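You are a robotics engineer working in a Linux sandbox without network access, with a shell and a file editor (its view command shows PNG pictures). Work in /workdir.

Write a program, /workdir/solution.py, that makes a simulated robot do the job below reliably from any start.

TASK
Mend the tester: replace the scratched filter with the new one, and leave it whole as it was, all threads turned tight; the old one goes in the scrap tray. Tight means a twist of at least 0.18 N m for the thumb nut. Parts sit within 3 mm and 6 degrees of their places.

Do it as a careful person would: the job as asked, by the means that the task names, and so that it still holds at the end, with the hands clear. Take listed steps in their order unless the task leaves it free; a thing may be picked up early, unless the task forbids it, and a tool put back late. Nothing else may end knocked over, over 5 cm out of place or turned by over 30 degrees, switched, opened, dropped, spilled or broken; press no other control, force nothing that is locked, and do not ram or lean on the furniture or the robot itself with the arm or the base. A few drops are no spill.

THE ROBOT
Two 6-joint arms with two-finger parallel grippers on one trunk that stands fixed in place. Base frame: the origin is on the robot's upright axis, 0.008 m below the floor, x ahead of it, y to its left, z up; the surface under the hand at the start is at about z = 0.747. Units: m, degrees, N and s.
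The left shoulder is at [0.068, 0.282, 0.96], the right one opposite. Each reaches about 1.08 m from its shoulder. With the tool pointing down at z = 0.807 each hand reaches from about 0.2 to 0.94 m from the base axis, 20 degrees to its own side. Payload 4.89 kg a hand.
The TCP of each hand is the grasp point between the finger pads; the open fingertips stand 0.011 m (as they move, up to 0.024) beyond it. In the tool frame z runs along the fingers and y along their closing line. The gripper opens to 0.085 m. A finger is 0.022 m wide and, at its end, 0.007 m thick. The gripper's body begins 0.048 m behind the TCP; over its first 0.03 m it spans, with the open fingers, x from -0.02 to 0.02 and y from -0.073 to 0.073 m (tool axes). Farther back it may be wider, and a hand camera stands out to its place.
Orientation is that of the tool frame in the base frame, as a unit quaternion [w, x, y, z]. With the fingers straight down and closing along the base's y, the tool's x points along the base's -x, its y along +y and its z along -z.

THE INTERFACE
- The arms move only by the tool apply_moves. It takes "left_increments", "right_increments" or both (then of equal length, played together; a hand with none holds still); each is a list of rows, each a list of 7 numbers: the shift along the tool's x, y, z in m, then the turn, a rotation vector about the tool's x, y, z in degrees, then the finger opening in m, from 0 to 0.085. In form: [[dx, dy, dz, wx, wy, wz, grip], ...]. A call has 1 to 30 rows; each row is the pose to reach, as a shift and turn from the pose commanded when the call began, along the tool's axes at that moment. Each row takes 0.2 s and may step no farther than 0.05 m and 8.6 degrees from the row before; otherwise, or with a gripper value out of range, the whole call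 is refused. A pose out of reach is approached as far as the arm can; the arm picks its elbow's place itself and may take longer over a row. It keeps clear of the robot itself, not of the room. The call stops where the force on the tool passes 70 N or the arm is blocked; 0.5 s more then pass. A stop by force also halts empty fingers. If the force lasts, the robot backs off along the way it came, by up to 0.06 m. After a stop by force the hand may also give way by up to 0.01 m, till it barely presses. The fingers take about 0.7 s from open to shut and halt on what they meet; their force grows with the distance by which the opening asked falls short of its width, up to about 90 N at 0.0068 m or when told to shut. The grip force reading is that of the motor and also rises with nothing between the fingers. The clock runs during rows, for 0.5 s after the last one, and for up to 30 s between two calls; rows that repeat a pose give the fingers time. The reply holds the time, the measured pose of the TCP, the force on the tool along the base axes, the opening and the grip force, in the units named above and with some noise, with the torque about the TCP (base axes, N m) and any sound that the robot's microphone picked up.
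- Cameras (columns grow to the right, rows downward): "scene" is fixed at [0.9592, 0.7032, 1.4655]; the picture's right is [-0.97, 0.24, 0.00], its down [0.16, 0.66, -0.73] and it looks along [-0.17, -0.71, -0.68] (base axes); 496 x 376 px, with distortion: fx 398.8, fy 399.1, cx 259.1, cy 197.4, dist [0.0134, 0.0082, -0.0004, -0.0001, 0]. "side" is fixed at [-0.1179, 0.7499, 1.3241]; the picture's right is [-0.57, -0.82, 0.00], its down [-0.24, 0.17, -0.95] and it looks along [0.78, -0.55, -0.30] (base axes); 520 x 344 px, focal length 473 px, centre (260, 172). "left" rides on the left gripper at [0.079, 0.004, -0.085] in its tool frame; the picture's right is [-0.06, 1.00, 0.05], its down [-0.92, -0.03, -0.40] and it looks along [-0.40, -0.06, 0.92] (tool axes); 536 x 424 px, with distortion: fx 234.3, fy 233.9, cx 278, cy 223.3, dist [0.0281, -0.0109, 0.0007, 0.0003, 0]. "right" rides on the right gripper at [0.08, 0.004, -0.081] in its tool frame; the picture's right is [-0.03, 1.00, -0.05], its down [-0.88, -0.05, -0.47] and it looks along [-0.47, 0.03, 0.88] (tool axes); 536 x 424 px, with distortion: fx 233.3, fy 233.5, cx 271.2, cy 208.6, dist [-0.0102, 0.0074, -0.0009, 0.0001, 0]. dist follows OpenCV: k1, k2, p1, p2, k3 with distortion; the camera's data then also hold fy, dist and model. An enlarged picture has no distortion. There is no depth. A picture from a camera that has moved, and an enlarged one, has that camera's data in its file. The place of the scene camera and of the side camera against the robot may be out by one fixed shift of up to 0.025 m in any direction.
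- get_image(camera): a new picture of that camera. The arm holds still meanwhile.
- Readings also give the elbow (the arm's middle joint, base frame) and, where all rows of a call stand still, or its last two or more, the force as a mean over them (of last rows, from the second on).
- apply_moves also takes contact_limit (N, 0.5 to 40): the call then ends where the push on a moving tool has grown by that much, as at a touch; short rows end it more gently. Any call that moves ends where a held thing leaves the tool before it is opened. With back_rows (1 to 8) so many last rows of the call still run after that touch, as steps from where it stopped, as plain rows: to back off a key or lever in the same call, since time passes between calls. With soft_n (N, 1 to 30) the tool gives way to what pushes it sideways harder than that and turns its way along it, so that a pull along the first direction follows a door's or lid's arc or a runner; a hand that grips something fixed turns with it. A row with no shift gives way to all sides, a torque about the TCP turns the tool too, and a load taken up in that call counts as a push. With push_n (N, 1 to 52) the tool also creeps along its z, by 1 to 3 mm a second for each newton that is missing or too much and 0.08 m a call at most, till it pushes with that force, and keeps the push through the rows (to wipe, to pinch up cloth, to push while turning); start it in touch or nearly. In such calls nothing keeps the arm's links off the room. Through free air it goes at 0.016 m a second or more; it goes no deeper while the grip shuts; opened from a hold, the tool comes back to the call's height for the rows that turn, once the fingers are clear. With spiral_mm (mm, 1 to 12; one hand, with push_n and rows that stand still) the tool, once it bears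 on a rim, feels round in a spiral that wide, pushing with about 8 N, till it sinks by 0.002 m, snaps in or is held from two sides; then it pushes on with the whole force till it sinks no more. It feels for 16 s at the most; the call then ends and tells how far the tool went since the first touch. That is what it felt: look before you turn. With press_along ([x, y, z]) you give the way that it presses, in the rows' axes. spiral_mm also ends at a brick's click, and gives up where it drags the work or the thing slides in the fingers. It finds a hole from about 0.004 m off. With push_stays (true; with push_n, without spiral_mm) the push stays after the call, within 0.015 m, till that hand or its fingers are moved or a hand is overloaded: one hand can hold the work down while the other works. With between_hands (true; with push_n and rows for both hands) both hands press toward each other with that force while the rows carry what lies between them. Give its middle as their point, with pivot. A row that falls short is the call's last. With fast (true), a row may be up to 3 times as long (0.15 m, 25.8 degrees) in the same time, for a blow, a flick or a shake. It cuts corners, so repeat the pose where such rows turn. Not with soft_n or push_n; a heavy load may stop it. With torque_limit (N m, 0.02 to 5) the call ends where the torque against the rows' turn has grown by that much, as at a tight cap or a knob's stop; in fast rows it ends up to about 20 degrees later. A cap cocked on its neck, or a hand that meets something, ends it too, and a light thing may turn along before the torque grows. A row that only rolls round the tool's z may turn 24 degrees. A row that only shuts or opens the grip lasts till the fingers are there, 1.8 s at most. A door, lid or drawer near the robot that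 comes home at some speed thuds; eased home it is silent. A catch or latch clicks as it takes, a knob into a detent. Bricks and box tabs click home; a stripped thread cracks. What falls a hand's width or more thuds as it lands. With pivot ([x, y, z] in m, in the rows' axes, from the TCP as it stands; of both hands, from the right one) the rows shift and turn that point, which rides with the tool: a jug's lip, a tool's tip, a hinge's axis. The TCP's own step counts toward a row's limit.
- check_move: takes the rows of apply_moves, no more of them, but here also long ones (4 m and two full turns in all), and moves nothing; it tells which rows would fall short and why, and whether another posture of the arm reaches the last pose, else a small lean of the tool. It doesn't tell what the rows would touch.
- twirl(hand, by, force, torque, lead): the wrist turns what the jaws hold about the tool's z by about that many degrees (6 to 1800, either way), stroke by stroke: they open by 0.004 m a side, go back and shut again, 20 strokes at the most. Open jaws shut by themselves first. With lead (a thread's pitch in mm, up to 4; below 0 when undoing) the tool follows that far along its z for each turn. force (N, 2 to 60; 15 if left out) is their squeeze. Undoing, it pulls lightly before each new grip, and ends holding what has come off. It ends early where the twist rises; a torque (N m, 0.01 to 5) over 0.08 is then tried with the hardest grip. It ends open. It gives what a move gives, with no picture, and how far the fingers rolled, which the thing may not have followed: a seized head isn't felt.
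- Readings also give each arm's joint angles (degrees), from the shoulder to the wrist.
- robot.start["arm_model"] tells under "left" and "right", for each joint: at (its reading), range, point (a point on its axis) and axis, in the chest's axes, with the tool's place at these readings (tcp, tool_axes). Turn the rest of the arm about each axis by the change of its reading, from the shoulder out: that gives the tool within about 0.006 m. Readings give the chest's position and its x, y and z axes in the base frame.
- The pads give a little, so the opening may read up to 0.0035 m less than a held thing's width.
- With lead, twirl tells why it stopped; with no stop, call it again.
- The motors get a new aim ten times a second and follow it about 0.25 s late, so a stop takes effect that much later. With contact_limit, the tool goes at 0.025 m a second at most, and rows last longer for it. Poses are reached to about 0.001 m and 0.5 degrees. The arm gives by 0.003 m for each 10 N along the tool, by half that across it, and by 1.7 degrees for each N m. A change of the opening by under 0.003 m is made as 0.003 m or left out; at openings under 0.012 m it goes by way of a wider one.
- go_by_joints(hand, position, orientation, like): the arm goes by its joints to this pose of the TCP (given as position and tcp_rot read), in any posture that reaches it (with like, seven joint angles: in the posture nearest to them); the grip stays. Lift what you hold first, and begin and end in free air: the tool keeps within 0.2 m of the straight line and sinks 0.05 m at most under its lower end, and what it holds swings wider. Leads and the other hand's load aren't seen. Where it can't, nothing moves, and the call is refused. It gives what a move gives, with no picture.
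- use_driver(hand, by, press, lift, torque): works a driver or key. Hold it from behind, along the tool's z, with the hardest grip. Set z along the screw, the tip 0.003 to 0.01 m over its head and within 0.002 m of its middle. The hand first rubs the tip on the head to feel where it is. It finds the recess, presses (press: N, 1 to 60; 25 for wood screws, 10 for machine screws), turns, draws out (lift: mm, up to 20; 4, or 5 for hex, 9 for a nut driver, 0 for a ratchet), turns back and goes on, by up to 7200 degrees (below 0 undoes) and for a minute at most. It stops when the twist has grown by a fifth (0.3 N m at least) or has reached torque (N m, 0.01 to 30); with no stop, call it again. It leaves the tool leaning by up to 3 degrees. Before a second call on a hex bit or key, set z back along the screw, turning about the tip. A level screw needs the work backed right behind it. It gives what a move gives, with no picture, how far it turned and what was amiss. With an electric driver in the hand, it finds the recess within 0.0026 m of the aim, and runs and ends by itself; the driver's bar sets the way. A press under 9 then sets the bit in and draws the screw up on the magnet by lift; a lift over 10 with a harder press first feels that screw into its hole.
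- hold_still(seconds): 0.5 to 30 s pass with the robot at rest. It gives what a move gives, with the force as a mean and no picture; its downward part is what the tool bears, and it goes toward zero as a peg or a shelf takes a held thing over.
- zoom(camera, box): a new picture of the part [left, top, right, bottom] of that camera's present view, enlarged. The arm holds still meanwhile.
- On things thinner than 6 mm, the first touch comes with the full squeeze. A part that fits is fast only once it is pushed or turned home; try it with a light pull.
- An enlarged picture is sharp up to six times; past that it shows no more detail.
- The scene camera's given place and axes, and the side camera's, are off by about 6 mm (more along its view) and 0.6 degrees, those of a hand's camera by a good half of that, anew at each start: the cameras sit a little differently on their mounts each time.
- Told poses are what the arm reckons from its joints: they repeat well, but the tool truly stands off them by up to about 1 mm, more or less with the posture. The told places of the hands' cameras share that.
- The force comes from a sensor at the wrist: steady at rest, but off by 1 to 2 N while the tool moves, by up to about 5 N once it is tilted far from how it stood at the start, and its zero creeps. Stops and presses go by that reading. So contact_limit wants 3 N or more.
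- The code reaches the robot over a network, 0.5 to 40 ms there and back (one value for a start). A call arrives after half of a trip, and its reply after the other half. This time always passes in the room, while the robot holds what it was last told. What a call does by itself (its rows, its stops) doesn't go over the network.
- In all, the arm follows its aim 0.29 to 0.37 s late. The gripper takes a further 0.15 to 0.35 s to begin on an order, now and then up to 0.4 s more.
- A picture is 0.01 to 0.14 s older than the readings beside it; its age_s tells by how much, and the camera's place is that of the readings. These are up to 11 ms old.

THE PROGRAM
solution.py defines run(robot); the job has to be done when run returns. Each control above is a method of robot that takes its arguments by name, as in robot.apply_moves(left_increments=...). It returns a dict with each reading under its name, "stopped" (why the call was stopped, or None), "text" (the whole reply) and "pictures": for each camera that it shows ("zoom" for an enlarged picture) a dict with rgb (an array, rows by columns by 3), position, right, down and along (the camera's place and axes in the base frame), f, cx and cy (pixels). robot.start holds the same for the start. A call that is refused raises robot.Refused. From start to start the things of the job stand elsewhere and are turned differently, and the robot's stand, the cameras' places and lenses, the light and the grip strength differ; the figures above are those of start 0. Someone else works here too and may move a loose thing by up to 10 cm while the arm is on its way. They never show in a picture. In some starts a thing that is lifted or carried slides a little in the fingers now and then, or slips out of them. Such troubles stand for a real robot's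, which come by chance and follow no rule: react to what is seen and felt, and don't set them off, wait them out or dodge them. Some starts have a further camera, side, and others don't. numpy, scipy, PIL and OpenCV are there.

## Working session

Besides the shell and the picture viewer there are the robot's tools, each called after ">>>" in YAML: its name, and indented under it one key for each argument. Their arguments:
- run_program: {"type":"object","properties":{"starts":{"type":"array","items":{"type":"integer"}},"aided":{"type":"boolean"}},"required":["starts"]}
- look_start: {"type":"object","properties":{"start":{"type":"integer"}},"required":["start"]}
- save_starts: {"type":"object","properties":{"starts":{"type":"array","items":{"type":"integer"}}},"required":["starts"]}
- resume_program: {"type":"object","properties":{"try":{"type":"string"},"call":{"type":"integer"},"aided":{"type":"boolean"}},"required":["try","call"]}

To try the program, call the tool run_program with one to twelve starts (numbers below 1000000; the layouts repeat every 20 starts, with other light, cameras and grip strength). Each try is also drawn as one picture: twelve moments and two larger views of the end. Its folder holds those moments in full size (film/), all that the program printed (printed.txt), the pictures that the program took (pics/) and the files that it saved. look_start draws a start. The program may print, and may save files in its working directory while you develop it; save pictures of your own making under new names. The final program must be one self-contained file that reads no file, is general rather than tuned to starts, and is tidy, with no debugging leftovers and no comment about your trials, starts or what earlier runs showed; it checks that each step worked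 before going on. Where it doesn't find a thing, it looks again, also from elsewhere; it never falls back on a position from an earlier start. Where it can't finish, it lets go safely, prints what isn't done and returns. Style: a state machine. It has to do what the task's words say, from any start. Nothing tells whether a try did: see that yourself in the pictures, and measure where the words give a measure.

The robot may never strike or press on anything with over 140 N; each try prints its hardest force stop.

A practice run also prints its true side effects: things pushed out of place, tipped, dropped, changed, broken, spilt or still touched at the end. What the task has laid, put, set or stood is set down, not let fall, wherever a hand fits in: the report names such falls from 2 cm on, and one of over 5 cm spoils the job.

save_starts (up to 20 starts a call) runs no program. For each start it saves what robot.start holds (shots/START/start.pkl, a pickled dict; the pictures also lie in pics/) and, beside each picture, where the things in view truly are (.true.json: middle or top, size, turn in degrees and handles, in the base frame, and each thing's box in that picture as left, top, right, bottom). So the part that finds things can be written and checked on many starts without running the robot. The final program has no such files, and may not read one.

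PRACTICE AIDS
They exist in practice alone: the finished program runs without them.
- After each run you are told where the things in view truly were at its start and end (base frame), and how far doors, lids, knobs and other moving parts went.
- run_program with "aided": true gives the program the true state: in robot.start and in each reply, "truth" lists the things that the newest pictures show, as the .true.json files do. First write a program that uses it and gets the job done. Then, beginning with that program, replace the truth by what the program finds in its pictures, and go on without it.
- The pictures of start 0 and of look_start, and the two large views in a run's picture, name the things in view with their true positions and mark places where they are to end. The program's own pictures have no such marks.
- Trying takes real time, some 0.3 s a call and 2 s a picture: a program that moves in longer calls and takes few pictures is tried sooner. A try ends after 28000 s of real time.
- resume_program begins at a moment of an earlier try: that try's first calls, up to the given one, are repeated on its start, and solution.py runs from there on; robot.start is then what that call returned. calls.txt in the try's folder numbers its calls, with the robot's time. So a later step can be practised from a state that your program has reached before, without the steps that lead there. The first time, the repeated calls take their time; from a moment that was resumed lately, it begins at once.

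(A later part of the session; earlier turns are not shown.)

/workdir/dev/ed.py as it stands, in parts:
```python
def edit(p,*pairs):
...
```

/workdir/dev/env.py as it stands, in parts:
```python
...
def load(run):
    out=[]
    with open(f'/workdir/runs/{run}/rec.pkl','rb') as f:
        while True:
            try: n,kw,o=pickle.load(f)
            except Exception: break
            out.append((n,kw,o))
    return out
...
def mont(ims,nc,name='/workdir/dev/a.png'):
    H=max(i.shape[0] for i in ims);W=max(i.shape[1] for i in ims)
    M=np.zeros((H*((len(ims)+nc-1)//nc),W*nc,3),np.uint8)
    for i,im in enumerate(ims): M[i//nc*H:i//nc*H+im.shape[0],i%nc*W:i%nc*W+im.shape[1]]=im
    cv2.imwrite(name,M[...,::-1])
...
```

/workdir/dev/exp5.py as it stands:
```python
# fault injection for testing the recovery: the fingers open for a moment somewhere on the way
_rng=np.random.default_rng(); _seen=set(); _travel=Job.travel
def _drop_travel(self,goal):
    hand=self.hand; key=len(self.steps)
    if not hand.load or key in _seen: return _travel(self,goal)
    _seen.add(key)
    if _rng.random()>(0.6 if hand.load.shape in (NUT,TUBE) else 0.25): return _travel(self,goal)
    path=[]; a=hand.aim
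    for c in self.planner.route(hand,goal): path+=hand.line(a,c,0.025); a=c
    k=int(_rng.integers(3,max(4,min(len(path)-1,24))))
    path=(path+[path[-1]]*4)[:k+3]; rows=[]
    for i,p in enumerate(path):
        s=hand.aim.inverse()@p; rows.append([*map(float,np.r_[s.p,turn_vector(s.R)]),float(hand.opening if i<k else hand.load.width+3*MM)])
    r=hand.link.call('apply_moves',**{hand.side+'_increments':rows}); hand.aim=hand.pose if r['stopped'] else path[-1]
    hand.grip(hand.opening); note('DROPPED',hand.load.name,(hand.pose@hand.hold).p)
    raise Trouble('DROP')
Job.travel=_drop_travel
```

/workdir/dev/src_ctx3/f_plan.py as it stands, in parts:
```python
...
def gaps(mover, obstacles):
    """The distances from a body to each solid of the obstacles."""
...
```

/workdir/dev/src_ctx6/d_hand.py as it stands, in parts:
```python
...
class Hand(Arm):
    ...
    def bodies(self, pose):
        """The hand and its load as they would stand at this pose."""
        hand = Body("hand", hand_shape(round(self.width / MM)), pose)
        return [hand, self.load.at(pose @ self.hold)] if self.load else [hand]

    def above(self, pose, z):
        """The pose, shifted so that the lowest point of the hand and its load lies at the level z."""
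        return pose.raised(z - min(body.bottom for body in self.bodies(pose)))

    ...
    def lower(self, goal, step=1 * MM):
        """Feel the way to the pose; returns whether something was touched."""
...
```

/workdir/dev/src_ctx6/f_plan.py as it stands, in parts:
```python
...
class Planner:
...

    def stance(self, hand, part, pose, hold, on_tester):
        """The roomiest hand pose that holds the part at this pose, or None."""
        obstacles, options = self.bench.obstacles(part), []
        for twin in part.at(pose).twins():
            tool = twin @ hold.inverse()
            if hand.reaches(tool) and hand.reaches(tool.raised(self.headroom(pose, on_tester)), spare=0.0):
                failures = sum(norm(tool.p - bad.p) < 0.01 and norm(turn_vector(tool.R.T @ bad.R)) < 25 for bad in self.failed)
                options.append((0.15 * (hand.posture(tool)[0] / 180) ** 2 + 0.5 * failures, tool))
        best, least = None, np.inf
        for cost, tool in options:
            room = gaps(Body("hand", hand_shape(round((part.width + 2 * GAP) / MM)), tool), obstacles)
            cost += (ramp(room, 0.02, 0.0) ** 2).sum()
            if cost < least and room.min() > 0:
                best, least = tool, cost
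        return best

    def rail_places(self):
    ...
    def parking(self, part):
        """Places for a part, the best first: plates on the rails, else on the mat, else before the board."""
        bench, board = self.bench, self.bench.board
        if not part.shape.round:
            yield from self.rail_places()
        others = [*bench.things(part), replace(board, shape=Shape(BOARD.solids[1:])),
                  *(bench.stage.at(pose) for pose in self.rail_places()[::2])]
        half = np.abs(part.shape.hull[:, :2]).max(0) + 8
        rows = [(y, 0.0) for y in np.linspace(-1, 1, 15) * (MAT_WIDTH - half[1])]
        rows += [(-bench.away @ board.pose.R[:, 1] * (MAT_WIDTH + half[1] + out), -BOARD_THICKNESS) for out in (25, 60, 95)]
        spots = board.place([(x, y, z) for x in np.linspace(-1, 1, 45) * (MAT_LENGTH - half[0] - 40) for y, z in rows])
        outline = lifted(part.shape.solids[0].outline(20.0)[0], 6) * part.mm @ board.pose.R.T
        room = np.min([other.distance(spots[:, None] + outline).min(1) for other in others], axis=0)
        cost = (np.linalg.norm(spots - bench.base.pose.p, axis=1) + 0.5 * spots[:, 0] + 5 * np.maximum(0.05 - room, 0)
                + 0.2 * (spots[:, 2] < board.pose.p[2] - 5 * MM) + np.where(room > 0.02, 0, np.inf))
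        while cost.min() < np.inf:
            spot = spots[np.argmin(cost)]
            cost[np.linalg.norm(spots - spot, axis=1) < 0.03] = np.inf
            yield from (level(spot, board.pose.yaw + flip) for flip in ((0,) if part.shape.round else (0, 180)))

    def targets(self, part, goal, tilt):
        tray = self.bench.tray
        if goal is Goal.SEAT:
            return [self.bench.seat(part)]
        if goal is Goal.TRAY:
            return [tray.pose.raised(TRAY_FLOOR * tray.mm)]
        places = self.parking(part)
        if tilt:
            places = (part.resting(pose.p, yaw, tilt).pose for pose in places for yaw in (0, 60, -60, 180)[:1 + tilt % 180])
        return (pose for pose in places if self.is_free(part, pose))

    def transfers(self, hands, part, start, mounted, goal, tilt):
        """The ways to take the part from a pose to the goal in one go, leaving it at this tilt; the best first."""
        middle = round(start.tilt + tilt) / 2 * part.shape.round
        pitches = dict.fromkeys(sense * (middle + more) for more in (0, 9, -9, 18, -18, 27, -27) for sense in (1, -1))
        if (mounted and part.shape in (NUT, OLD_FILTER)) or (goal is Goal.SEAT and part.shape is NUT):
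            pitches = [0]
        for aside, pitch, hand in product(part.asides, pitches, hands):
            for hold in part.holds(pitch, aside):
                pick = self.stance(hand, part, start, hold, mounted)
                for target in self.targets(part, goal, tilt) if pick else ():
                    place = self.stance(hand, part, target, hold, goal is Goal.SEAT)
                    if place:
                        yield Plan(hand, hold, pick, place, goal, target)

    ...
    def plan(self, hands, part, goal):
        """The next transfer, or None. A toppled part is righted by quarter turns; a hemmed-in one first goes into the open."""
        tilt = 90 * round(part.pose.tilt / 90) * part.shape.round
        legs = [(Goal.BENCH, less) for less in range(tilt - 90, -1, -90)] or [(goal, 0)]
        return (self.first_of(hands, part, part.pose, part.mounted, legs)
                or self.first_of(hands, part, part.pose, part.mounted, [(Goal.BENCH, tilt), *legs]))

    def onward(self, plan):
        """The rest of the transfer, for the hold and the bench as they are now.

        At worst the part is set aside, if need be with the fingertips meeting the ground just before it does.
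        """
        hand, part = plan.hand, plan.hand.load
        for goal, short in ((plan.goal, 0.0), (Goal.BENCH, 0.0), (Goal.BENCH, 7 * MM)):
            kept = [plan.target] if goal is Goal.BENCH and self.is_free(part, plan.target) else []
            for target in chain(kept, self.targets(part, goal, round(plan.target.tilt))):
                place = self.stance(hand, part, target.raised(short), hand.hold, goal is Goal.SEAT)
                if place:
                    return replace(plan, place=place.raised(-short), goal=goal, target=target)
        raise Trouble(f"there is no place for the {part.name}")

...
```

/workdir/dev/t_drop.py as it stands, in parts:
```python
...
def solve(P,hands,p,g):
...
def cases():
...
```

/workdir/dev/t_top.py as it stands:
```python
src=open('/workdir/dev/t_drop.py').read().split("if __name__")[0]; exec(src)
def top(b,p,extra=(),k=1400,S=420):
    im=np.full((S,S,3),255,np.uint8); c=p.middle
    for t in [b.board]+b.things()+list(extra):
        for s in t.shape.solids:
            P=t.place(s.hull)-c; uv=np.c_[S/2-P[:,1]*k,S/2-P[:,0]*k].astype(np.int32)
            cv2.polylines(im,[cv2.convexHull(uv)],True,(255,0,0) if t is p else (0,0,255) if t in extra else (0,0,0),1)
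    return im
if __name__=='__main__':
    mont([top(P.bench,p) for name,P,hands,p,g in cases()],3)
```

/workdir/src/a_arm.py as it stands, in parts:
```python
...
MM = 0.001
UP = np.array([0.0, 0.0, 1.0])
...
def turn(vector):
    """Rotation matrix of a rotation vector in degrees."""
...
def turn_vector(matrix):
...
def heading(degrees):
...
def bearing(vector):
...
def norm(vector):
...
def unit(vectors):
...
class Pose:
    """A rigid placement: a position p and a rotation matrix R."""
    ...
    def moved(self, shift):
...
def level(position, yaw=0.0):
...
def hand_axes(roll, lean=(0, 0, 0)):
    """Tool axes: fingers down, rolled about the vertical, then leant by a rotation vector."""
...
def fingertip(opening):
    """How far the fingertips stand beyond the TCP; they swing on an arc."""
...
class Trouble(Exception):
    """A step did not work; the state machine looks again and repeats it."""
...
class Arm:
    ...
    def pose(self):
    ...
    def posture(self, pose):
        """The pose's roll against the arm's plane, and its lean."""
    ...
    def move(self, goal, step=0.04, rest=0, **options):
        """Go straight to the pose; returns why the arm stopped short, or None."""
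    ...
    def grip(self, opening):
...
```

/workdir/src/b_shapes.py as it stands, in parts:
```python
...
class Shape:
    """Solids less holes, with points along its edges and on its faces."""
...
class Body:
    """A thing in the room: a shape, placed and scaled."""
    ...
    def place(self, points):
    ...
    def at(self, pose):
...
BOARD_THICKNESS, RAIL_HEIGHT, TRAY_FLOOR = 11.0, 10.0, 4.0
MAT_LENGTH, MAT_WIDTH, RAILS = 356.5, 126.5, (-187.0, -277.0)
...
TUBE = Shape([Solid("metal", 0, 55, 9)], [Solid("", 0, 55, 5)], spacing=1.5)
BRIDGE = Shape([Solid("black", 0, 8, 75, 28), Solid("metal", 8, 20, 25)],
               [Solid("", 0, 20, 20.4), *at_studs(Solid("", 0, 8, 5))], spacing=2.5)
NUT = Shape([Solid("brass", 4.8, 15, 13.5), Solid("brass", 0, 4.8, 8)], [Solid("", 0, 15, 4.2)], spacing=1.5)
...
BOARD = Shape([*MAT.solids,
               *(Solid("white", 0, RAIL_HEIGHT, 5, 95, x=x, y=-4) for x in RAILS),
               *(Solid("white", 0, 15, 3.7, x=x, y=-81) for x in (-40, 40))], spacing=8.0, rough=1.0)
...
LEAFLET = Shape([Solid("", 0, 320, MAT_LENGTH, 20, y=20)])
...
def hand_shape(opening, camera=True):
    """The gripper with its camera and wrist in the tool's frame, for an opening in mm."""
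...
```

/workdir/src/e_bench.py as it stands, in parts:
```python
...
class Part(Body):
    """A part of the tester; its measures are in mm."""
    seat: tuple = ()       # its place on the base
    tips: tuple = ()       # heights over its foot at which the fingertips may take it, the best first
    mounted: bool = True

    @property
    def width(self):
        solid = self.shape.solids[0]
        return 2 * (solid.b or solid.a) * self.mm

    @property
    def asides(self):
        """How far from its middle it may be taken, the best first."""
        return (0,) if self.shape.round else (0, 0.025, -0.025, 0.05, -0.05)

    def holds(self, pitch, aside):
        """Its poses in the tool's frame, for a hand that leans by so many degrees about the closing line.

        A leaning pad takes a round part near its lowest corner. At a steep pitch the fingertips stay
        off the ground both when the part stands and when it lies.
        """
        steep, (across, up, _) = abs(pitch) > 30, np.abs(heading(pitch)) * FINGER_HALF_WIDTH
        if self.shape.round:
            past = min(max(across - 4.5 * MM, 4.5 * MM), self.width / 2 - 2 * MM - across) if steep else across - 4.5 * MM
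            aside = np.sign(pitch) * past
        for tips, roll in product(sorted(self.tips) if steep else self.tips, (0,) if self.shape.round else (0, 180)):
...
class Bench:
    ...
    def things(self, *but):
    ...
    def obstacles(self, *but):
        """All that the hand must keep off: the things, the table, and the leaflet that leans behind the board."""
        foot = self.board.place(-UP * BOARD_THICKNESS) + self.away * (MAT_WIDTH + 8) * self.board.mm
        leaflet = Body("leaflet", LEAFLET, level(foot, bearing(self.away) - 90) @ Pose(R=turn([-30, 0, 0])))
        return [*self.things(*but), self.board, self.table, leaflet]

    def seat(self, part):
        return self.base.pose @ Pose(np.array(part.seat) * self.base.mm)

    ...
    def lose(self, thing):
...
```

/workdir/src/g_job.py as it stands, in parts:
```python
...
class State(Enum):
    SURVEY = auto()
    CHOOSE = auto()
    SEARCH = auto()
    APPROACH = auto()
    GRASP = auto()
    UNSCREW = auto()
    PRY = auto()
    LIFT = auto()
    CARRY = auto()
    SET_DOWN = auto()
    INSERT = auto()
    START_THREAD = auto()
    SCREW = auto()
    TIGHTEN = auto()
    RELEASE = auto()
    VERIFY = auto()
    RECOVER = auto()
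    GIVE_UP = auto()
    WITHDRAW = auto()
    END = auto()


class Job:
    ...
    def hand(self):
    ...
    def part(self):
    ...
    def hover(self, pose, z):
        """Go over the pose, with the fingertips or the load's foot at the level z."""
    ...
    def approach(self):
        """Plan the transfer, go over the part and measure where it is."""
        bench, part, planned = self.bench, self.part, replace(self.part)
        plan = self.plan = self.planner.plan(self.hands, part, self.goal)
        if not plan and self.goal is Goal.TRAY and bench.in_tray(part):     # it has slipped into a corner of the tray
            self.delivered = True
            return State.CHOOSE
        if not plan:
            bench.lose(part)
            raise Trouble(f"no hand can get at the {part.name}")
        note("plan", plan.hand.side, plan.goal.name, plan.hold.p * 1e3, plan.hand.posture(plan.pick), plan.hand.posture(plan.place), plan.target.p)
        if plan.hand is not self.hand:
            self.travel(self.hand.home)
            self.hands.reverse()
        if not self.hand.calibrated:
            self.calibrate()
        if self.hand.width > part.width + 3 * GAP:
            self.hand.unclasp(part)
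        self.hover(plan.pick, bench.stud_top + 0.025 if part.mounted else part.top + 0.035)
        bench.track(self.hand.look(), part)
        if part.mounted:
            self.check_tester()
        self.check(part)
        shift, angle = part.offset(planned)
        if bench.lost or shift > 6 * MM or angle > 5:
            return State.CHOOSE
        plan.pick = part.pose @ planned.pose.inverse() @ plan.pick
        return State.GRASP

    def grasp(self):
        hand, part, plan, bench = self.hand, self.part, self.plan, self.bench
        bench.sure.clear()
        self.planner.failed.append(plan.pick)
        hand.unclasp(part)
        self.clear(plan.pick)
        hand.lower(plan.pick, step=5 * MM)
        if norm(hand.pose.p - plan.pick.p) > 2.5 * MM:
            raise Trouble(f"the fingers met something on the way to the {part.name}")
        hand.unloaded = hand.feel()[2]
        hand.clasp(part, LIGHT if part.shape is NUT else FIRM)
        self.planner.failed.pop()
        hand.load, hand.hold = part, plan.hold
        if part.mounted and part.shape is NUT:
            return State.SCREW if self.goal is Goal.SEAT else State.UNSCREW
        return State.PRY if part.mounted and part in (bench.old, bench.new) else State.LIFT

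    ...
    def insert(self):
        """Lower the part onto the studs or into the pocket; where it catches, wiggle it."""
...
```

View /workdir/dev/a.png

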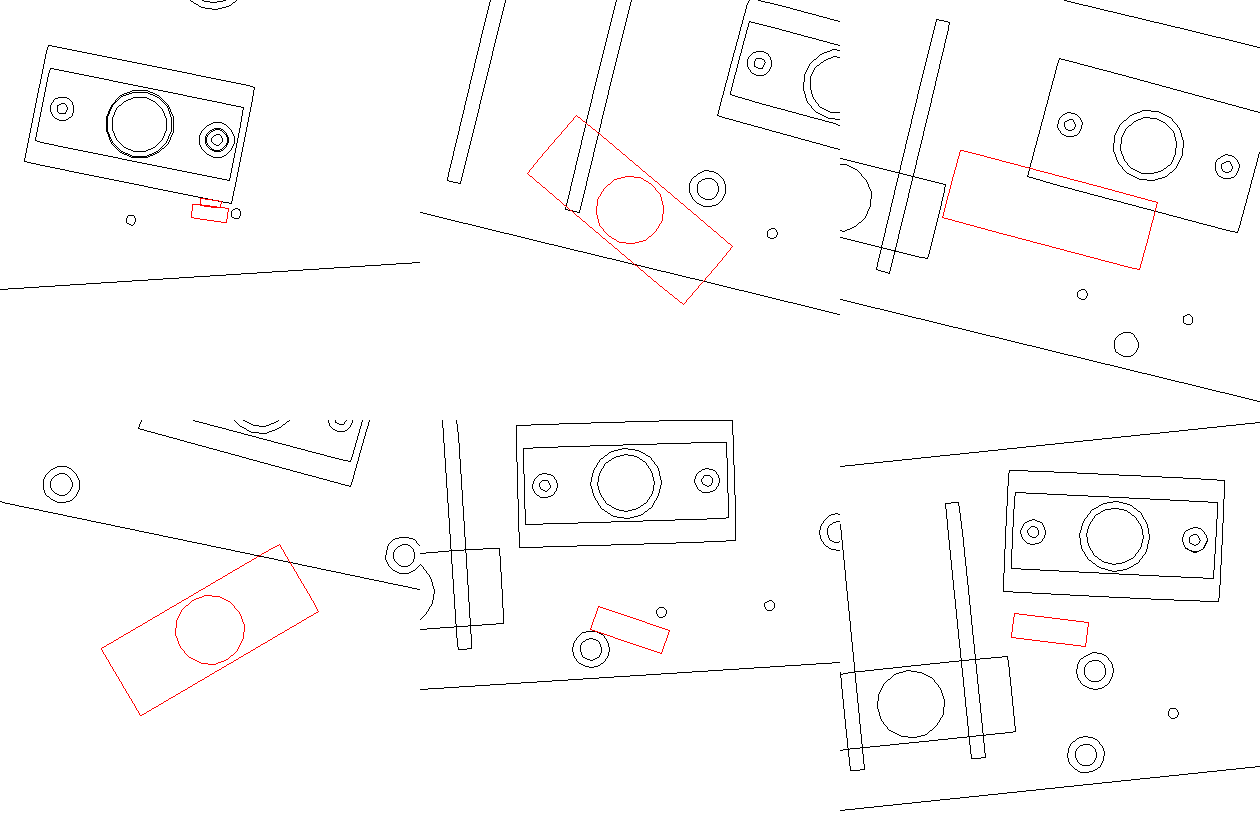

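```bash
cd /workdir && python - <<'E'
import sys; sys.path.insert(0,'/workdir/dev')
from ed import edit
edit('src/f_plan.py',
('''        """Places for a part, the best first: plates on the rails, else on the mat, else before the board."""
        bench, board = self.bench, self.bench.board
        if not part.shape.round:
            yield from self.rail_places()
        others = [*bench.things(part), replace(board, shape=Shape(BOARD.solids[1:])),
                  *(bench.stage.at(pose) for pose in self.rail_places()[::2])]
''','''        """Places for a part, the best first: on the mat, else before the board."""
        bench, board = self.bench, self.bench.board
        others = [*bench.things(part), bench.fittings, *(bench.stage.at(pose) for pose in self.rail_places()[::2])]
'''),
('''[:1 + tilt % 180])
''','''[:1 + tilt % 180])
        elif not part.shape.round:
            places = chain(self.rail_places(), places)
'''),
("middle = round(start.tilt + tilt) / 2 * part.shape.round","middle = round(start.tilt + tilt) / 2"),
("tilt = 90 * round(part.pose.tilt / 90) * part.shape.round","tilt = 90 * round(part.pose.tilt / 90)"),
('''    def onward(self, plan):''','''    def strokes(self, hand, part):
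        """Pairs of poses between which the shut fingers push a part toward the open, the best first."""
        bench, hull = self.bench, part.hull
        obstacles, walls = bench.obstacles(part), [*bench.things(part), bench.fittings, bench.leaflet]
        leans = [(0, 0, 0), *(lean * heading(way) for lean in (20, 40) for way in range(0, 360, 45))]

        def room(ahead):
            found = [gaps(part.at(part.pose.moved(ahead * far)), walls).min() for far in (0.01, 0.025, 0.05)]
            return min(found) + found[-1]

        for ahead in sorted(map(heading, bearing(part.pose.R[:, 1]) + np.arange(0, 360, 22.5)), key=room)[:5:-1]:
            rear = hull[hull @ ahead < (hull @ ahead).min() + 4 * MM].mean(0)
            for dip, lean, roll in product((5 * MM, -4 * MM), leans, (90, -90, 0, 180)):
                R = hand_axes(bearing(ahead) + roll, lean)
                start = hand.above(Pose(rear - 0.016 * ahead - R[:, 2] * fingertip(0.0), R), rear[2] - dip)
                poses = [start.moved(ahead * far) for far in (0.0, 0.03, 0.06)]
                if (self.failures(start) == 0 and all(map(hand.reaches, poses)) and gaps(hand.bodies(start)[0], [part]).min() > 0
                        and all(gaps(hand.bodies(pose)[0], obstacles).min() > 1 * MM for pose in poses)):
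                    yield start, poses[-1]

    def onward(self, plan):'''),
('''    def stance(self, hand, part, pose, hold, on_tester):''','''    def failures(self, tool):
        return sum(norm(tool.p - bad.p) < 0.01 and norm(turn_vector(tool.R.T @ bad.R)) < 25 for bad in self.failed)

    def stance(self, hand, part, pose, hold, on_tester):'''),
('''                failures = sum(norm(tool.p - bad.p) < 0.01 and norm(turn_vector(tool.R.T @ bad.R)) < 25 for bad in self.failed)
                options.append((0.15 * (hand.posture(tool)[0] / 180) ** 2 + 0.5 * failures, tool))''','''                options.append((0.15 * (hand.posture(tool)[0] / 180) ** 2 + 0.5 * self.failures(tool), tool))'''))
edit('src/e_bench.py',
('''    @property
    def away(self):''','''    @property
    def fittings(self):
        """The rails and pegs on the board."""
        return replace(self.board, shape=Shape(BOARD.solids[1:]))

    @property
    def leaflet(self):
        """The leaflet, wherever it may lean behind the board."""
        foot = self.board.place(-UP * BOARD_THICKNESS) + self.away * (MAT_WIDTH + 8) * self.board.mm
        return Body("leaflet", LEAFLET, level(foot, bearing(self.away) - 90) @ Pose(R=turn([-30, 0, 0])))

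    @property
    def away(self):'''),
(('''        """All that the hand must keep off''','''    def seat(self'''),'''        return [*self.things(*but), self.board, self.table, self.leaflet]

'''))
E
cat > dev/t_shove.py <<'E'
exec(open('/workdir/dev/t_top.py').read().rsplit("if __name__",1)[0])
ims=[]
for name,P,hands,p,g in cases():
    h=hands[0]; h.link.readings[h.side+'_width']=0.0; pose0=p.pose
    for i in range(4):
        keep=p.pose; o=solve(P,hands,p,g)
        if o!=['FAIL']: print(name,i,*o); break
        t0=time.time(); s=next(P.strokes(h,p),None); print(name,'stroke',s and (h.posture(s[0]),round((s[0].p[2]-P.bench.floor)*1e3)),round(time.time()-t0))
        if not s: break
        tips=Shape(hand_shape(0).solids[:2]); ims.append(top(P.bench,p,[Body('h',tips,q) for q in s],k=1000,S=300)); p.pose=p.pose.moved((s[1].p-s[0].p)*0.85)
mont(ims,4)
E
python dev/t_shove.py 015_start0:65 015_start10:160 015_start10:250 015_start12:168 015_start15:200 018_start24
```

```text
015_start0:65 stroke ((np.float64(-79.62739065988693), array([ -0., -40.,   0.])), 41) 2
015_start0:65 1 BENCH:l lean45>45 tip-3,10
015_start10:160 0 BENCH:l lean45>45 tip0,10 BENCH:l lean45>45 tip0,3
015_start10:250 stroke ((np.float64(-26.6261922274052), array([0., 0., 0.])), 51) 0
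015_start10:250 stroke ((np.float64(11.991532555006671), array([0., 0., 0.])), 37) 0
015_start10:250 stroke ((np.float64(-4.765320147080445), array([0., 0., 0.])), 46) 0
015_start10:250 stroke ((np.float64(11.991532555006671), array([0., 0., 0.])), 37) 0
015_start12:168 0 BENCH:r lean45>45 tip0,11 BENCH:r lean45>45 tip0,9
015_start15:200 stroke ((np.float64(-111.03972665644638), array([0., 0., 0.])), 36) 0
015_start15:200 1 BENCH:l lean47>45 tip1,29
018_start24 stroke ((np.float64(2.3230631853008674), array([0., 0., 0.])), 37) 0
018_start24 1 BENCH:l lean0>0 tip-5,8 BENCH:l lean45>45 tip1,29 SEAT:l lean0>0 tip0,21
```

View /workdir/dev/a.png

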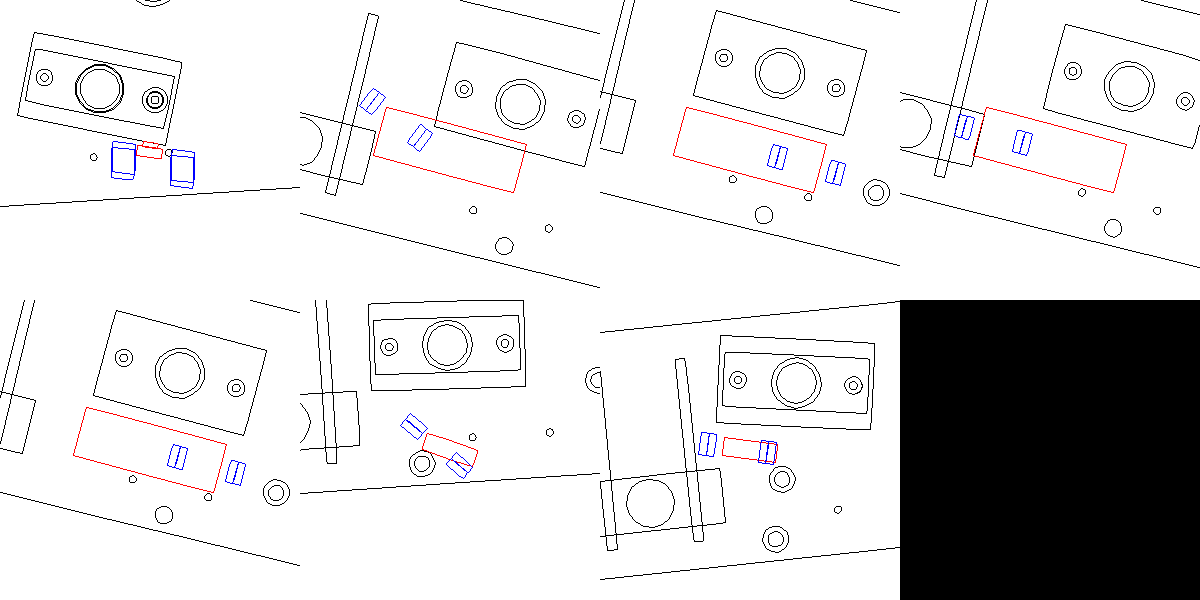

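```bash
cd /workdir && python - <<'E'
import sys; sys.path.insert(0,'/workdir/dev')
from ed import edit
edit('src/g_job.py',
("    APPROACH = auto()\n","    APPROACH = auto()\n    SHOVE = auto()\n"),
('''        if not plan:
            bench.lose(part)
            raise Trouble(f"no hand can get at the {part.name}")
''','''        if not plan:
            return State.SHOVE
'''),
('''    def grasp(self):''','''    def shove(self):
        """Push a part that no hand can take toward the open, with shut fingers."""
        hand, part = self.hand, self.part
        hand.grip(0.0)
        start, end = next(self.planner.strokes(hand, part), (None, None))
        if part.mounted or not start:
            self.bench.lose(part)
            raise Trouble(f"no hand can get at the {part.name}")
        self.planner.failed.append(start)
        self.hover(start, part.top + 0.02)
        self.bench.lose(part)
        if not hand.lower(start, step=3 * MM):
            hand.lower(end, step=3 * MM)
            hand.move(hand.pose.moved(3 * MM * unit(start.p - end.p)))
        return State.SEARCH

    def grasp(self):'''))
edit('dev/exp5.py',("(0.6 if hand.load.shape in (NUT,TUBE) else 0.25)","(0.45 if hand.load.shape in (NUT,TUBE) else 0.7 if hand.load.shape is BRIDGE else 0.4)"))
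E
python dev/build.py exp=dev/exp5.py
```

```text
2021 lines
```

>>> run_program:
  starts: [120,122,124,127,130,133,135,138]
  aided: true

```text
start 120: the program ran to its end; ended at 2208 s after 955 calls; force stops 0; side effects: pt nut0 on the floor; picture: runs/027_start120/film.png
truly, at the start (base frame, m): tester base middle [0.877, 0.111, 0.818], turned -101.0 degrees; new filter middle [0.983, 0.058, 0.763], turned 33.0 degrees; stage plate middle [0.877, 0.111, 0.804], turned -101.0 degrees; eyepiece bridge middle [0.877, 0.111, 0.869], turned -101.0 degrees; spacer tube middle [0.889, 0.166, 0.833], turned -101.0 degrees; spacer tube middle [0.866, 0.055, 0.833], turned -101.0 degrees; thumb nut middle [0.889, 0.166, 0.874], turned 58.0 degrees; thumb nut middle [0.866, 0.055, 0.874], turned 120.0 degrees; scratched filter middle [0.877, 0.111, 0.794], turned -101.0 degrees; scrap top [0.909, -0.178, 0.762], turned -83.0 degrees; work board middle [0.886, 0.084, 0.759], turned -86.0 degrees
truly, at the end (base frame, m): tester base middle [0.877, 0.11, 0.818], turned -102.0 degrees; new filter middle [0.877, 0.111, 0.794], turned 138.0 degrees; stage plate middle [0.878, 0.111, 0.804], turned -101.0 degrees; eyepiece bridge middle [0.878, 0.111, 0.869], turned -102.0 degrees; spacer tube middle [0.889, 0.165, 0.833], turned -94.0 degrees; spacer tube middle [0.866, 0.055, 0.833], turned -102.0 degrees; thumb nut middle [-0.301, 1.597, 0.02], turned 167.0 degrees; thumb nut middle [0.866, 0.055, 0.874], turned 118.0 degrees; scratched filter middle [0.908, -0.176, 0.767], turned -69.0 degrees; scrap top [0.909, -0.178, 0.762], turned -83.0 degrees
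carry: DROP
carry: DROP
carry: DROP
carry: DROP
carry: DROP
grasp: the fingers met something on the way to the thumb nut
carry: DROP
search: the thumb nut was not found
search: the thumb nut was not found
Not done: the thumb nut was not fitted.

start 122: the program ran to its end; ended at 1641 s after 861 calls; force stops 0; side effects: none; picture: runs/027_start122/film.png
truly, at the start (base frame, m): tester base middle [0.64, -0.255, 0.815], turned -103.0 degrees; new filter middle [0.818, -0.251, 0.758], turned 127.0 degrees; stage plate middle [0.64, -0.255, 0.8], turned -103.0 degrees; eyepiece bridge middle [0.64, -0.255, 0.868], turned -103.0 degrees; spacer tube middle [0.653, -0.198, 0.831], turned -103.0 degrees; spacer tube middle [0.627, -0.312, 0.831], turned -103.0 degrees; thumb nut middle [0.654, -0.198, 0.875], turned 106.0 degrees; thumb nut middle [0.627, -0.312, 0.876], turned -21.0 degrees; scratched filter middle [0.64, -0.255, 0.789], turned -103.0 degrees; scrap top [0.651, -0.421, 0.756], turned 113.0 degrees; scrap tray middle [0.651, -0.421, 0.763], turned 113.0 degrees; teal cloth middle [0.588, -0.69, 0.765], its own corners [[0.592, -0.647, 0.746], [0.51, -0.638, 0.76], [0.575, -0.636, 0.795], [0.718, -0.725, 0.742]], 18% lying open; work board middle [0.721, -0.153, 0.754], turned -106.0 degrees
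truly, at the end (base frame, m): tester base middle [0.64, -0.255, 0.815], turned -104.0 degrees; new filter middle [0.64, -0.255, 0.789], turned -171.0 degrees; stage plate middle [0.64, -0.255, 0.8], turned -104.0 degrees; eyepiece bridge middle [0.64, -0.255, 0.867], turned -104.0 degrees; spacer tube middle [0.654, -0.197, 0.831], turned -120.0 degrees; spacer tube middle [0.626, -0.312, 0.831], turned -106.0 degrees; thumb nut middle [0.654, -0.198, 0.873], turned -57.0 degrees; thumb nut middle [0.626, -0.312, 0.873], turned 70.0 degrees; scratched filter middle [0.653, -0.422, 0.762], turned -171.0 degrees; scrap top [0.652, -0.421, 0.756], turned 113.0 degrees; scrap tray middle [0.652, -0.421, 0.763], turned 113.0 degrees
carry: DROP
carry: DROP
carry: DROP
carry: DROP
carry: DROP
carry: DROP
carry: DROP

start 124: the program ran to its end; ended at 1382 s after 756 calls; force stops 0; side effects: none; picture: runs/027_start124/film.png
truly, at the start (base frame, m): tester base middle [0.733, 0.089, 0.805], turned -92.0 degrees; new filter middle [0.694, -0.062, 0.749], turned -136.0 degrees; stage plate middle [0.733, 0.089, 0.79], turned -92.0 degrees; eyepiece bridge middle [0.733, 0.089, 0.857], turned -92.0 degrees; spacer tube middle [0.736, 0.147, 0.821], turned -92.0 degrees; spacer tube middle [0.731, 0.031, 0.821], turned -92.0 degrees; thumb nut middle [0.736, 0.147, 0.862], turned -92.0 degrees; thumb nut middle [0.731, 0.031, 0.862], turned -92.0 degrees; scratched filter middle [0.733, 0.089, 0.78], turned -92.0 degrees; scrap top [0.749, -0.195, 0.747], turned -101.0 degrees; yellow t-shirt middle [0.683, 0.567, 0.764], its own corners (two of the hem, then the upper outer ends) [[0.68, 0.646, 0.734], [0.687, 0.574, 0.734], [0.585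, 0.518, 0.733], [0.761, 0.621, 0.733]], the middle of its top edge [0.66, 0.483, 0.737], 21% lying open; scrap tray middle [0.749, -0.195, 0.754], turned -101.0 degrees
truly, at the end (base frame, m): tester base middle [0.734, 0.089, 0.805], turned -93.0 degrees; new filter middle [0.734, 0.089, 0.78], turned -112.0 degrees; stage plate middle [0.734, 0.089, 0.79], turned -93.0 degrees; eyepiece bridge middle [0.734, 0.089, 0.857], turned -93.0 degrees; spacer tube middle [0.737, 0.147, 0.82], turned -137.0 degrees; spacer tube middle [0.732, 0.031, 0.821], turned -87.0 degrees; thumb nut middle [0.737, 0.147, 0.862], turned -178.0 degrees; thumb nut middle [0.731, 0.031, 0.862], turned -176.0 degrees; scratched filter middle [0.748, -0.196, 0.753], turned -115.0 degrees; scrap top [0.749, -0.195, 0.747], turned -101.0 degrees; teal cloth middle [0.662, -0.51, 0.756], its own corners [[0.658, -0.467, 0.737], [0.575, -0.476, 0.751], [0.638, -0.46, 0.786], [0.797, -0.516, 0.733]], 18% lying open
carry: DROP
carry: DROP
carry: DROP
carry: DROP
carry: DROP

start 127: the program ran to its end; ended at 1687 s after 830 calls; force stops 0; side effects: none; picture: runs/027_start127/film.png
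truly, at the start (base frame, m): tester base middle [0.789, 0.093, 0.804], turned -111.0 degrees; new filter middle [0.899, -0.057, 0.748], turned -39.0 degrees; stage plate middle [0.789, 0.093, 0.789], turned -111.0 degrees; eyepiece bridge middle [0.789, 0.093, 0.855], turned -111.0 degrees; spacer tube middle [0.81, 0.147, 0.819], turned -111.0 degrees; spacer tube middle [0.768, 0.039, 0.819], turned -111.0 degrees; thumb nut middle [0.81, 0.147, 0.861], turned -111.0 degrees; thumb nut middle [0.768, 0.039, 0.861], turned -111.0 degrees; scratched filter middle [0.789, 0.093, 0.779], turned -111.0 degrees; scrap top [0.866, -0.166, 0.746], turned 16.0 degrees; yellow t-shirt middle [0.674, 0.648, 0.763], its own corners (two of the hem, then the upper outer ends) [[0.653, 0.725, 0.733], [0.677, 0.656, 0.733], [0.589, 0.579, 0.733], [0.738, 0.718, 0.733]], the middle of its top edge [0.67, 0.562, 0.737], 21% lying open
truly, at the end (base frame, m): tester base middle [0.794, 0.092, 0.804], turned -106.0 degrees; new filter middle [0.794, 0.092, 0.779], turned -37.0 degrees; stage plate middle [0.794, 0.092, 0.789], turned -106.0 degrees; eyepiece bridge middle [0.656, 0.275, 0.761], turned -70.0 degrees; spacer tube middle [0.65, 0.134, 0.769], turned -161.0 degrees; spacer tube middle [0.779, 0.037, 0.82], turned -65.0 degrees; thumb nut middle [0.711, 0.158, 0.749], turned 173.0 degrees; thumb nut middle [0.72, -0.048, 0.749], turned -26.0 degrees; scratched filter middle [0.866, -0.165, 0.752], turned 173.0 degrees; scrap top [0.866, -0.166, 0.746], turned 16.0 degrees
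carry: DROP
grasp: the fingers met something on the way to the thumb nut
grasp: the fingers met something on the way to the thumb nut
grasp: the fingers met something on the way to the thumb nut
grasp: the fingers met something on the way to the thumb nut
carry: DROP
carry: DROP
carry: DROP
carry: DROP
carry: DROP
carry: DROP
shove: no hand can get at the spacer tube
Not done: the spacer tube was not fitted.
Not done: the eyepiece bridge was not fitted.
Not done: the thumb nut was not fitted.
Not done: the thumb nut was not fitted.

start 130: the program ran to its end; ended at 1188 s after 571 calls; force stops 0; side effects: pt stage was dropped, not set down; picture: runs/027_start130/film.png
truly, at the start (base frame, m): tester base middle [0.82, -0.011, 0.806], turned -105.0 degrees; new filter middle [0.783, -0.187, 0.75], turned -109.0 degrees; stage plate middle [0.82, -0.011, 0.792], turned -105.0 degrees; eyepiece bridge middle [0.82, -0.011, 0.858], turned -105.0 degrees; spacer tube middle [0.835, 0.045, 0.822], turned -105.0 degrees; spacer tube middle [0.805, -0.068, 0.822], turned -105.0 degrees; thumb nut middle [0.835, 0.045, 0.864], turned 131.0 degrees; thumb nut middle [0.805, -0.068, 0.864], turned 127.0 degrees; scratched filter middle [0.82, -0.011, 0.781], turned -105.0 degrees; scrap top [0.736, -0.282, 0.748], turned 127.0 degrees; scrap tray middle [0.736, -0.282, 0.755], turned 127.0 degrees; teal cloth middle [0.656, -0.571, 0.757], its own corners [[0.659, -0.528, 0.738], [0.576, -0.522, 0.752], [0.641, -0.518, 0.787], [0.788, -0.601, 0.734]], 18% lying open
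truly, at the end (base frame, m): tester base middle [0.824, -0.013, 0.806], turned -106.0 degrees; new filter middle [0.824, -0.013, 0.781], turned -81.0 degrees; stage plate middle [0.744, 0.019, 0.748], turned -94.0 degrees; eyepiece bridge middle [0.781, 0.209, 0.763], turned -104.0 degrees; spacer tube middle [0.642, -0.152, 0.771], turned 68.0 degrees; spacer tube middle [0.678, 0.003, 0.771], turned -103.0 degrees; thumb nut middle [0.7, -0.109, 0.751], turned 160.0 degrees; thumb nut middle [0.751, 0.112, 0.751], turned -28.0 degrees; scratched filter middle [0.734, -0.275, 0.754], turned -157.0 degrees; scrap top [0.736, -0.282, 0.748], turned 127.0 degrees
carry: DROP
carry: DROP
carry: DROP
Not done: the stage plate was not fitted.
Not done: the spacer tube was not fitted.
Not done: the spacer tube was not fitted.
Not done: the eyepiece bridge was not fitted.
Not done: the thumb nut was not fitted.
Not done: the thumb nut was not fitted.

start 133: the program ran to its end; ended at 3398 s after 1242 calls; force stops 0; side effects: pt nut0 on the floor; pt worn was dropped, not set down; picture: runs/027_start133/film.png
truly, at the start (base frame, m): tester base middle [0.641, 0.283, 0.819], turned -75.0 degrees; new filter middle [0.676, 0.115, 0.764], turned -76.0 degrees; stage plate middle [0.641, 0.283, 0.805], turned -75.0 degrees; eyepiece bridge middle [0.641, 0.283, 0.87], turned -75.0 degrees; spacer tube middle [0.626, 0.338, 0.834], turned -75.0 degrees; spacer tube middle [0.655, 0.228, 0.834], turned -75.0 degrees; thumb nut middle [0.626, 0.338, 0.876], turned 134.0 degrees; thumb nut middle [0.655, 0.228, 0.875], turned -75.0 degrees; scratched filter middle [0.641, 0.283, 0.794], turned -75.0 degrees; scrap top [0.729, -0.011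, 0.762], turned -51.0 degrees; scrap tray middle [0.729, -0.011, 0.769], turned -51.0 degrees; work board middle [0.648, 0.236, 0.76], turned -73.0 degrees; yellow t-shirt middle [0.605, 0.718, 0.78], its own corners (two of the hem, then the upper outer ends) [[0.591, 0.797, 0.749], [0.608, 0.726, 0.749], [0.513, 0.659, 0.749], [0.675, 0.782, 0.749]], the middle of its top edge [0.591, 0.633, 0.753], 21% lying open; teal cloth middle [0.714, -0.353, 0.771], its own corners [[0.704, -0.311, 0.753], [0.623, -0.33, 0.766], [0.684, -0.306, 0.801], [0.848, -0.342, 0.749]], 18% lying open
truly, at the end (base frame, m): tester base middle [0.64, 0.283, 0.819], turned -76.0 degrees; new filter middle [0.64, 0.284, 0.794], turned -109.0 degrees; stage plate middle [0.64, 0.283, 0.805], turned -76.0 degrees; eyepiece bridge middle [0.641, 0.284, 0.87], turned -76.0 degrees; spacer tube middle [0.626, 0.338, 0.834], turned -56.0 degrees; spacer tube middle [0.654, 0.228, 0.834], turned -77.0 degrees; thumb nut middle [-1.552, -0.293, 0.021], turned 70.0 degrees; thumb nut middle [0.654, 0.228, 0.875], turned 32.0 degrees; scratched filter middle [0.728, -0.011, 0.768], turned -45.0 degrees; scrap top [0.729, -0.011, 0.762], turned -51.0 degrees; work board middle [0.648, 0.236, 0.76], turned -73.0 degrees; teal cloth middle [0.714, -0.353, 0.771], its own corners [[0.704, -0.311, 0.753], [0.623, -0.33, 0.766], [0.684, -0.306, 0.801], [0.848, -0.342, 0.749]], 18% lying open
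carry: DROP
carry: DROP
carry: DROP
carry: DROP
carry: DROP
carry: DROP
search: the arm fell short
search: the arm fell short
search: the arm fell short
search: the arm fell short
search: the arm fell short
search: the arm fell short
search: the arm fell short
Not done: the thumb nut was not fitted.

start 135: the program ran to its end; ended at 1488 s after 818 calls; force stops 0; side effects: none; picture: runs/027_start135/film.png
truly, at the start (base frame, m): tester base middle [0.71, 0.039, 0.803], turned -88.0 degrees; new filter middle [0.796, 0.027, 0.747], turned 54.0 degrees; stage plate middle [0.71, 0.04, 0.789], turned -88.0 degrees; eyepiece bridge middle [0.71, 0.039, 0.856], turned -88.0 degrees; spacer tube middle [0.708, 0.098, 0.819], turned -88.0 degrees; spacer tube middle [0.711, -0.018, 0.819], turned -88.0 degrees; thumb nut middle [0.708, 0.097, 0.861], turned 97.0 degrees; thumb nut middle [0.711, -0.019, 0.863], turned 120.0 degrees; scratched filter middle [0.71, 0.04, 0.778], turned -88.0 degrees; scrap top [0.798, -0.217, 0.745], turned -100.0 degrees; yellow t-shirt middle [0.715, 0.581, 0.763], its own corners (two of the hem, then the upper outer ends) [[0.711, 0.66, 0.732], [0.719, 0.588, 0.732], [0.617, 0.532, 0.732], [0.792, 0.636, 0.732]], the middle of its top edge [0.692, 0.497, 0.736], 21% lying open
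truly, at the end (base frame, m): tester base middle [0.71, 0.04, 0.803], turned -89.0 degrees; new filter middle [0.711, 0.04, 0.778], turned 111.0 degrees; stage plate middle [0.71, 0.04, 0.789], turned -89.0 degrees; eyepiece bridge middle [0.711, 0.039, 0.855], turned -89.0 degrees; spacer tube middle [0.71, 0.097, 0.819], turned -157.0 degrees; spacer tube middle [0.712, -0.019, 0.819], turned 127.0 degrees; thumb nut middle [0.709, 0.098, 0.861], turned 23.0 degrees; thumb nut middle [0.711, -0.018, 0.861], turned 116.0 degrees; scratched filter middle [0.797, -0.215, 0.751], turned -114.0 degrees; scrap top [0.798, -0.217, 0.745], turned -100.0 degrees
carry: DROP
carry: DROP
carry: DROP
carry: stopped on the way: stopped in row 5 (right hand): the held thing left the tool; the commanded pose is now the measured one
carry: DROP
carry: stopped on the way: stopped in row 17 (right hand): the held thing left the tool; the commanded pose is now the measured one
lift: the spacer tube did not come free

start 138: the program ran to its end; ended at 1468 s after 800 calls; force stops 0; side effects: none; picture: runs/027_start138/film.png
truly, at the start (base frame, m): tester base middle [0.763, 0.101, 0.815], turned -75.0 degrees; new filter middle [0.777, -0.029, 0.76], turned 59.0 degrees; stage plate middle [0.763, 0.101, 0.8], turned -75.0 degrees; eyepiece bridge middle [0.763, 0.101, 0.866], turned -75.0 degrees; spacer tube middle [0.748, 0.156, 0.83], turned -75.0 degrees; spacer tube middle [0.778, 0.046, 0.83], turned -75.0 degrees; thumb nut middle [0.748, 0.156, 0.871], turned -75.0 degrees; thumb nut middle [0.778, 0.046, 0.872], turned -133.0 degrees; scratched filter middle [0.763, 0.101, 0.79], turned -75.0 degrees; scrap top [0.873, -0.129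, 0.758], turned 115.0 degrees; scrap tray middle [0.873, -0.129, 0.764], turned 115.0 degrees; yellow t-shirt middle [0.632, 0.665, 0.775], its own corners (two of the hem, then the upper outer ends) [[0.611, 0.742, 0.745], [0.634, 0.673, 0.745], [0.545, 0.598, 0.745], [0.696, 0.735, 0.745]], the middle of its top edge [0.626, 0.579, 0.748], 21% lying open; work board middle [0.784, 0.081, 0.755], turned -79.0 degrees; teal cloth middle [0.835, -0.392, 0.767], its own corners [[0.822, -0.351, 0.748], [0.743, -0.377, 0.762], [0.801, -0.348, 0.797], [0.969, -0.37, 0.744]], 18% lying open
truly, at the end (base frame, m): tester base middle [0.764, 0.101, 0.815], turned -75.0 degrees; new filter middle [0.764, 0.101, 0.79], turned -177.0 degrees; stage plate middle [0.764, 0.102, 0.8], turned -75.0 degrees; eyepiece bridge middle [0.765, 0.102, 0.866], turned -75.0 degrees; spacer tube middle [0.75, 0.157, 0.83], turned -75.0 degrees; spacer tube middle [0.779, 0.047, 0.83], turned -155.0 degrees; thumb nut middle [0.75, 0.156, 0.871], turned -115.0 degrees; thumb nut middle [0.779, 0.046, 0.871], turned -73.0 degrees; scratched filter middle [0.874, -0.13, 0.763], turned -169.0 degrees; scrap top [0.873, -0.13, 0.758], turned 115.0 degrees
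carry: DROP
carry: DROP
carry: DROP
carry: DROP
carry: DROP
carry: DROP
```

```bash
cd /workdir; awk '/^DROPPED/{n=NR} {L[NR]=$0} END{for(i=n;i<=NR;i++)print L[i]}' runs/027_start130/log.txt | grep "^STATE\|^guess\|^seat\|^plan\|stopped\|^check\|DROPPED\|^tester" | cut -c1-200 | head -30; echo; awk '/^DROPPED/{n=NR} {L[NR]=$0} END{for(i=n;i<=NR;i++)print L[i]}' runs/027_start127/log.txt | grep "^STATE S\|^guess\|^seat\|^plan\|stopped\|^check\|DROPPED\|^tester" | cut -c1-200 | head -40
```

```text
DROPPED stage plate [ 0.8202 -0.0105  0.8823]
STATE RECOVER stage plate @397 err [-167.1   12.3  -20.5] tilt 173
STATE CHOOSE stage plate @399 err [ 83.2 -16.5 129.2] tilt 173
STATE SEARCH stage plate @399
seat 0.22 0.0 0.86
guess [0.737 0.006 0.756] 0.73 [0.737 0.006 0.757] 7 0.79 0.93 1.0 [([0.737, 0.006, 0.757], -99.0, 173)]
STATE CHOOSE stage plate @425 err [-0.2  0.1 -0.4] tilt 173
STATE APPROACH stage plate @425
STATE SHOVE stage plate @425
STATE SEARCH stage plate @430
guess [0.737 0.002 0.756] 0.75 [0.737 0.002 0.756] 7 0.8 0.95 1.0 [([0.737, 0.001, 0.757], -99.0, 173)]
STATE CHOOSE stage plate @447 err [-0.   0.8 -1.1] tilt 173
STATE APPROACH stage plate @447
STATE SHOVE stage plate @447
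STATE SEARCH stage plate @453
guess [ 0.737 -0.003  0.754] 0.81 [ 0.737 -0.003  0.754] 15 0.81 0.98 1.0 [([0.737, -0.004, 0.755], -97.0, 165)]
STATE CHOOSE stage plate @470 err [ 0.1  0.5 -0.9] tilt 165
STATE APPROACH stage plate @470
STATE SHOVE stage plate @470
STATE SEARCH stage plate @475
guess [0.735 0.026 0.755] 0.67 [0.735 0.026 0.755] 17 0.7 0.99 0.99 [([0.735, 0.025, 0.755], -103.0, 164)]
STATE CHOOSE stage plate @492 err [0.1 0.5 0. ] tilt 164
STATE APPROACH stage plate @492
STATE SHOVE stage plate @492
STATE SEARCH stage plate @497
guess [0.742 0.014 0.747] 0.69 [0.742 0.014 0.748] 0 0.68 0.91 0.97 [([0.742, 0.014, 0.748], -103.0, 180)]
STATE CHOOSE stage plate @514 err [ 0.2  0.4 -0.4] tilt 180
STATE APPROACH stage plate @514
STATE SHOVE stage plate @514
STATE SEARCH stage plate @520

DROPPED spacer tube [0.7969 0.1479 0.8758]
STATE SEARCH spacer tube @663
guess [0.743 0.118 0.75 ] 0.56 [0.742 0.118 0.75 ] 90 0.64 0.99 1.0 [([0.743, 0.118, 0.751], -19.0, 90), ([0.779, 0.037, 0.82], -65.0, 0)]
STATE SHOVE spacer tube @679
STATE SEARCH spacer tube @684
guess [0.741 0.118 0.75 ] 0.57 [0.741 0.117 0.75 ] 90 0.68 0.99 1.0 [([0.742, 0.117, 0.751], -20.0, 90), ([0.779, 0.037, 0.82], -65.0, 0)]
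STATE SHOVE spacer tube @701
STATE SEARCH spacer tube @706
guess [0.73  0.07  0.751] 0.53 [0.73 0.07 0.75] 90 0.7 0.99 1.0 [([0.731, 0.07, 0.751], -11.0, 90), ([0.779, 0.037, 0.82], -65.0, 0)]
STATE SHOVE spacer tube @723
STATE SEARCH spacer tube @726
guess [0.73  0.07  0.751] 0.54 [0.73  0.07  0.751] 90 0.63 0.99 1.0 [([0.731, 0.07, 0.751], -11.0, 90), ([0.779, 0.037, 0.82], -65.0, 0)]
STATE SHOVE spacer tube @742
   #746 t=1502.2 l n=21 [6.5 -55.7 21.4|0 0 -0|0.0] cont=4.800000000000001 721.8 92.9 773.1 F 1.4 -2.5 0.9 Tz 0.22 w 0.0 58.9 j 4 stopped:row 13 : the force on the tool changed by as much as 
STATE SEARCH spacer tube @747
guess [0.727 0.052 0.751] 0.48 [0.727 0.052 0.75 ] 90 0.6 0.99 1.0 [([0.728, 0.052, 0.751], -13.0, 90), ([0.779, 0.037, 0.82], -65.0, 0)]
STATE SHOVE spacer tube @764
   #769 t=1573.7 l n=22 [-56.1 -6.3 -20.3|0 0 -0|0.0] cont=4.800000000000001 695.1 51.3 781.4 F -0.1 -3.3 1.2 Tz 0.32 w 0.0 58.6 j 141 stopped:row 19 : the force on the tool changed by as much as 
STATE SEARCH spacer tube @770
guess [0.709 0.086 0.75 ] 0.71 [0.709 0.086 0.75 ] 90 0.77 0.99 1.0 [([0.71, 0.086, 0.751], -16.0, 90), ([0.779, 0.037, 0.82], -65.0, 0)]
plan left BENCH [-7.1989  0.     19.9258] (-87.60475160425787, array([0., 0., 0.])) (13.656054863709073, array([0., 0., 0.])) [0.6235 0.134  0.7504]
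STATE SET_DOWN spacer tube @800 err [-0.3 -0.6 -0.7] tilt 90
   #803 t=1646.9 l n=25 [-0.0 -0.0 23.0|0 0 0|11.7] cont=3.0 669.0 134.0 769.8 F -0.2 -0.3 1.1 Tz 0.04 w 16.8 35.2 j 14 stopped:row 13 : the force on the tool changed by as much as 
check spacer tube [0.02 0.47 0.  ] 0.88 0.9 1.0
plan left BENCH [-18.9046   0.      44.9675] (19.888575794015082, array([  0.1148, -44.9999,   0.    ])) (38.10944864768854, array([-25.6638,  36.9644,   0.    ])) [0.6498 0.134  0.7418]
check spacer tube [-0.02 -0.33  0.  ] 0.87 0.89 1.0
STATE SET_DOWN spacer tube @819 err [-0.3 -0.2  0.3] tilt 179
   #822 t=1673.0 l n=24 [-16.2 0.1 16.2|0 -0 -0|11.7] cont=3.0 665.3 144.4 788.0 F -0.5 -1.7 3.4 Tz -0.06 w 16.8 35.1 j 29 stopped:row 10 : the force on the tool changed by as much as 
check spacer tube [-0.84  0.31  0.  ] 0.69 1.0 1.0
```

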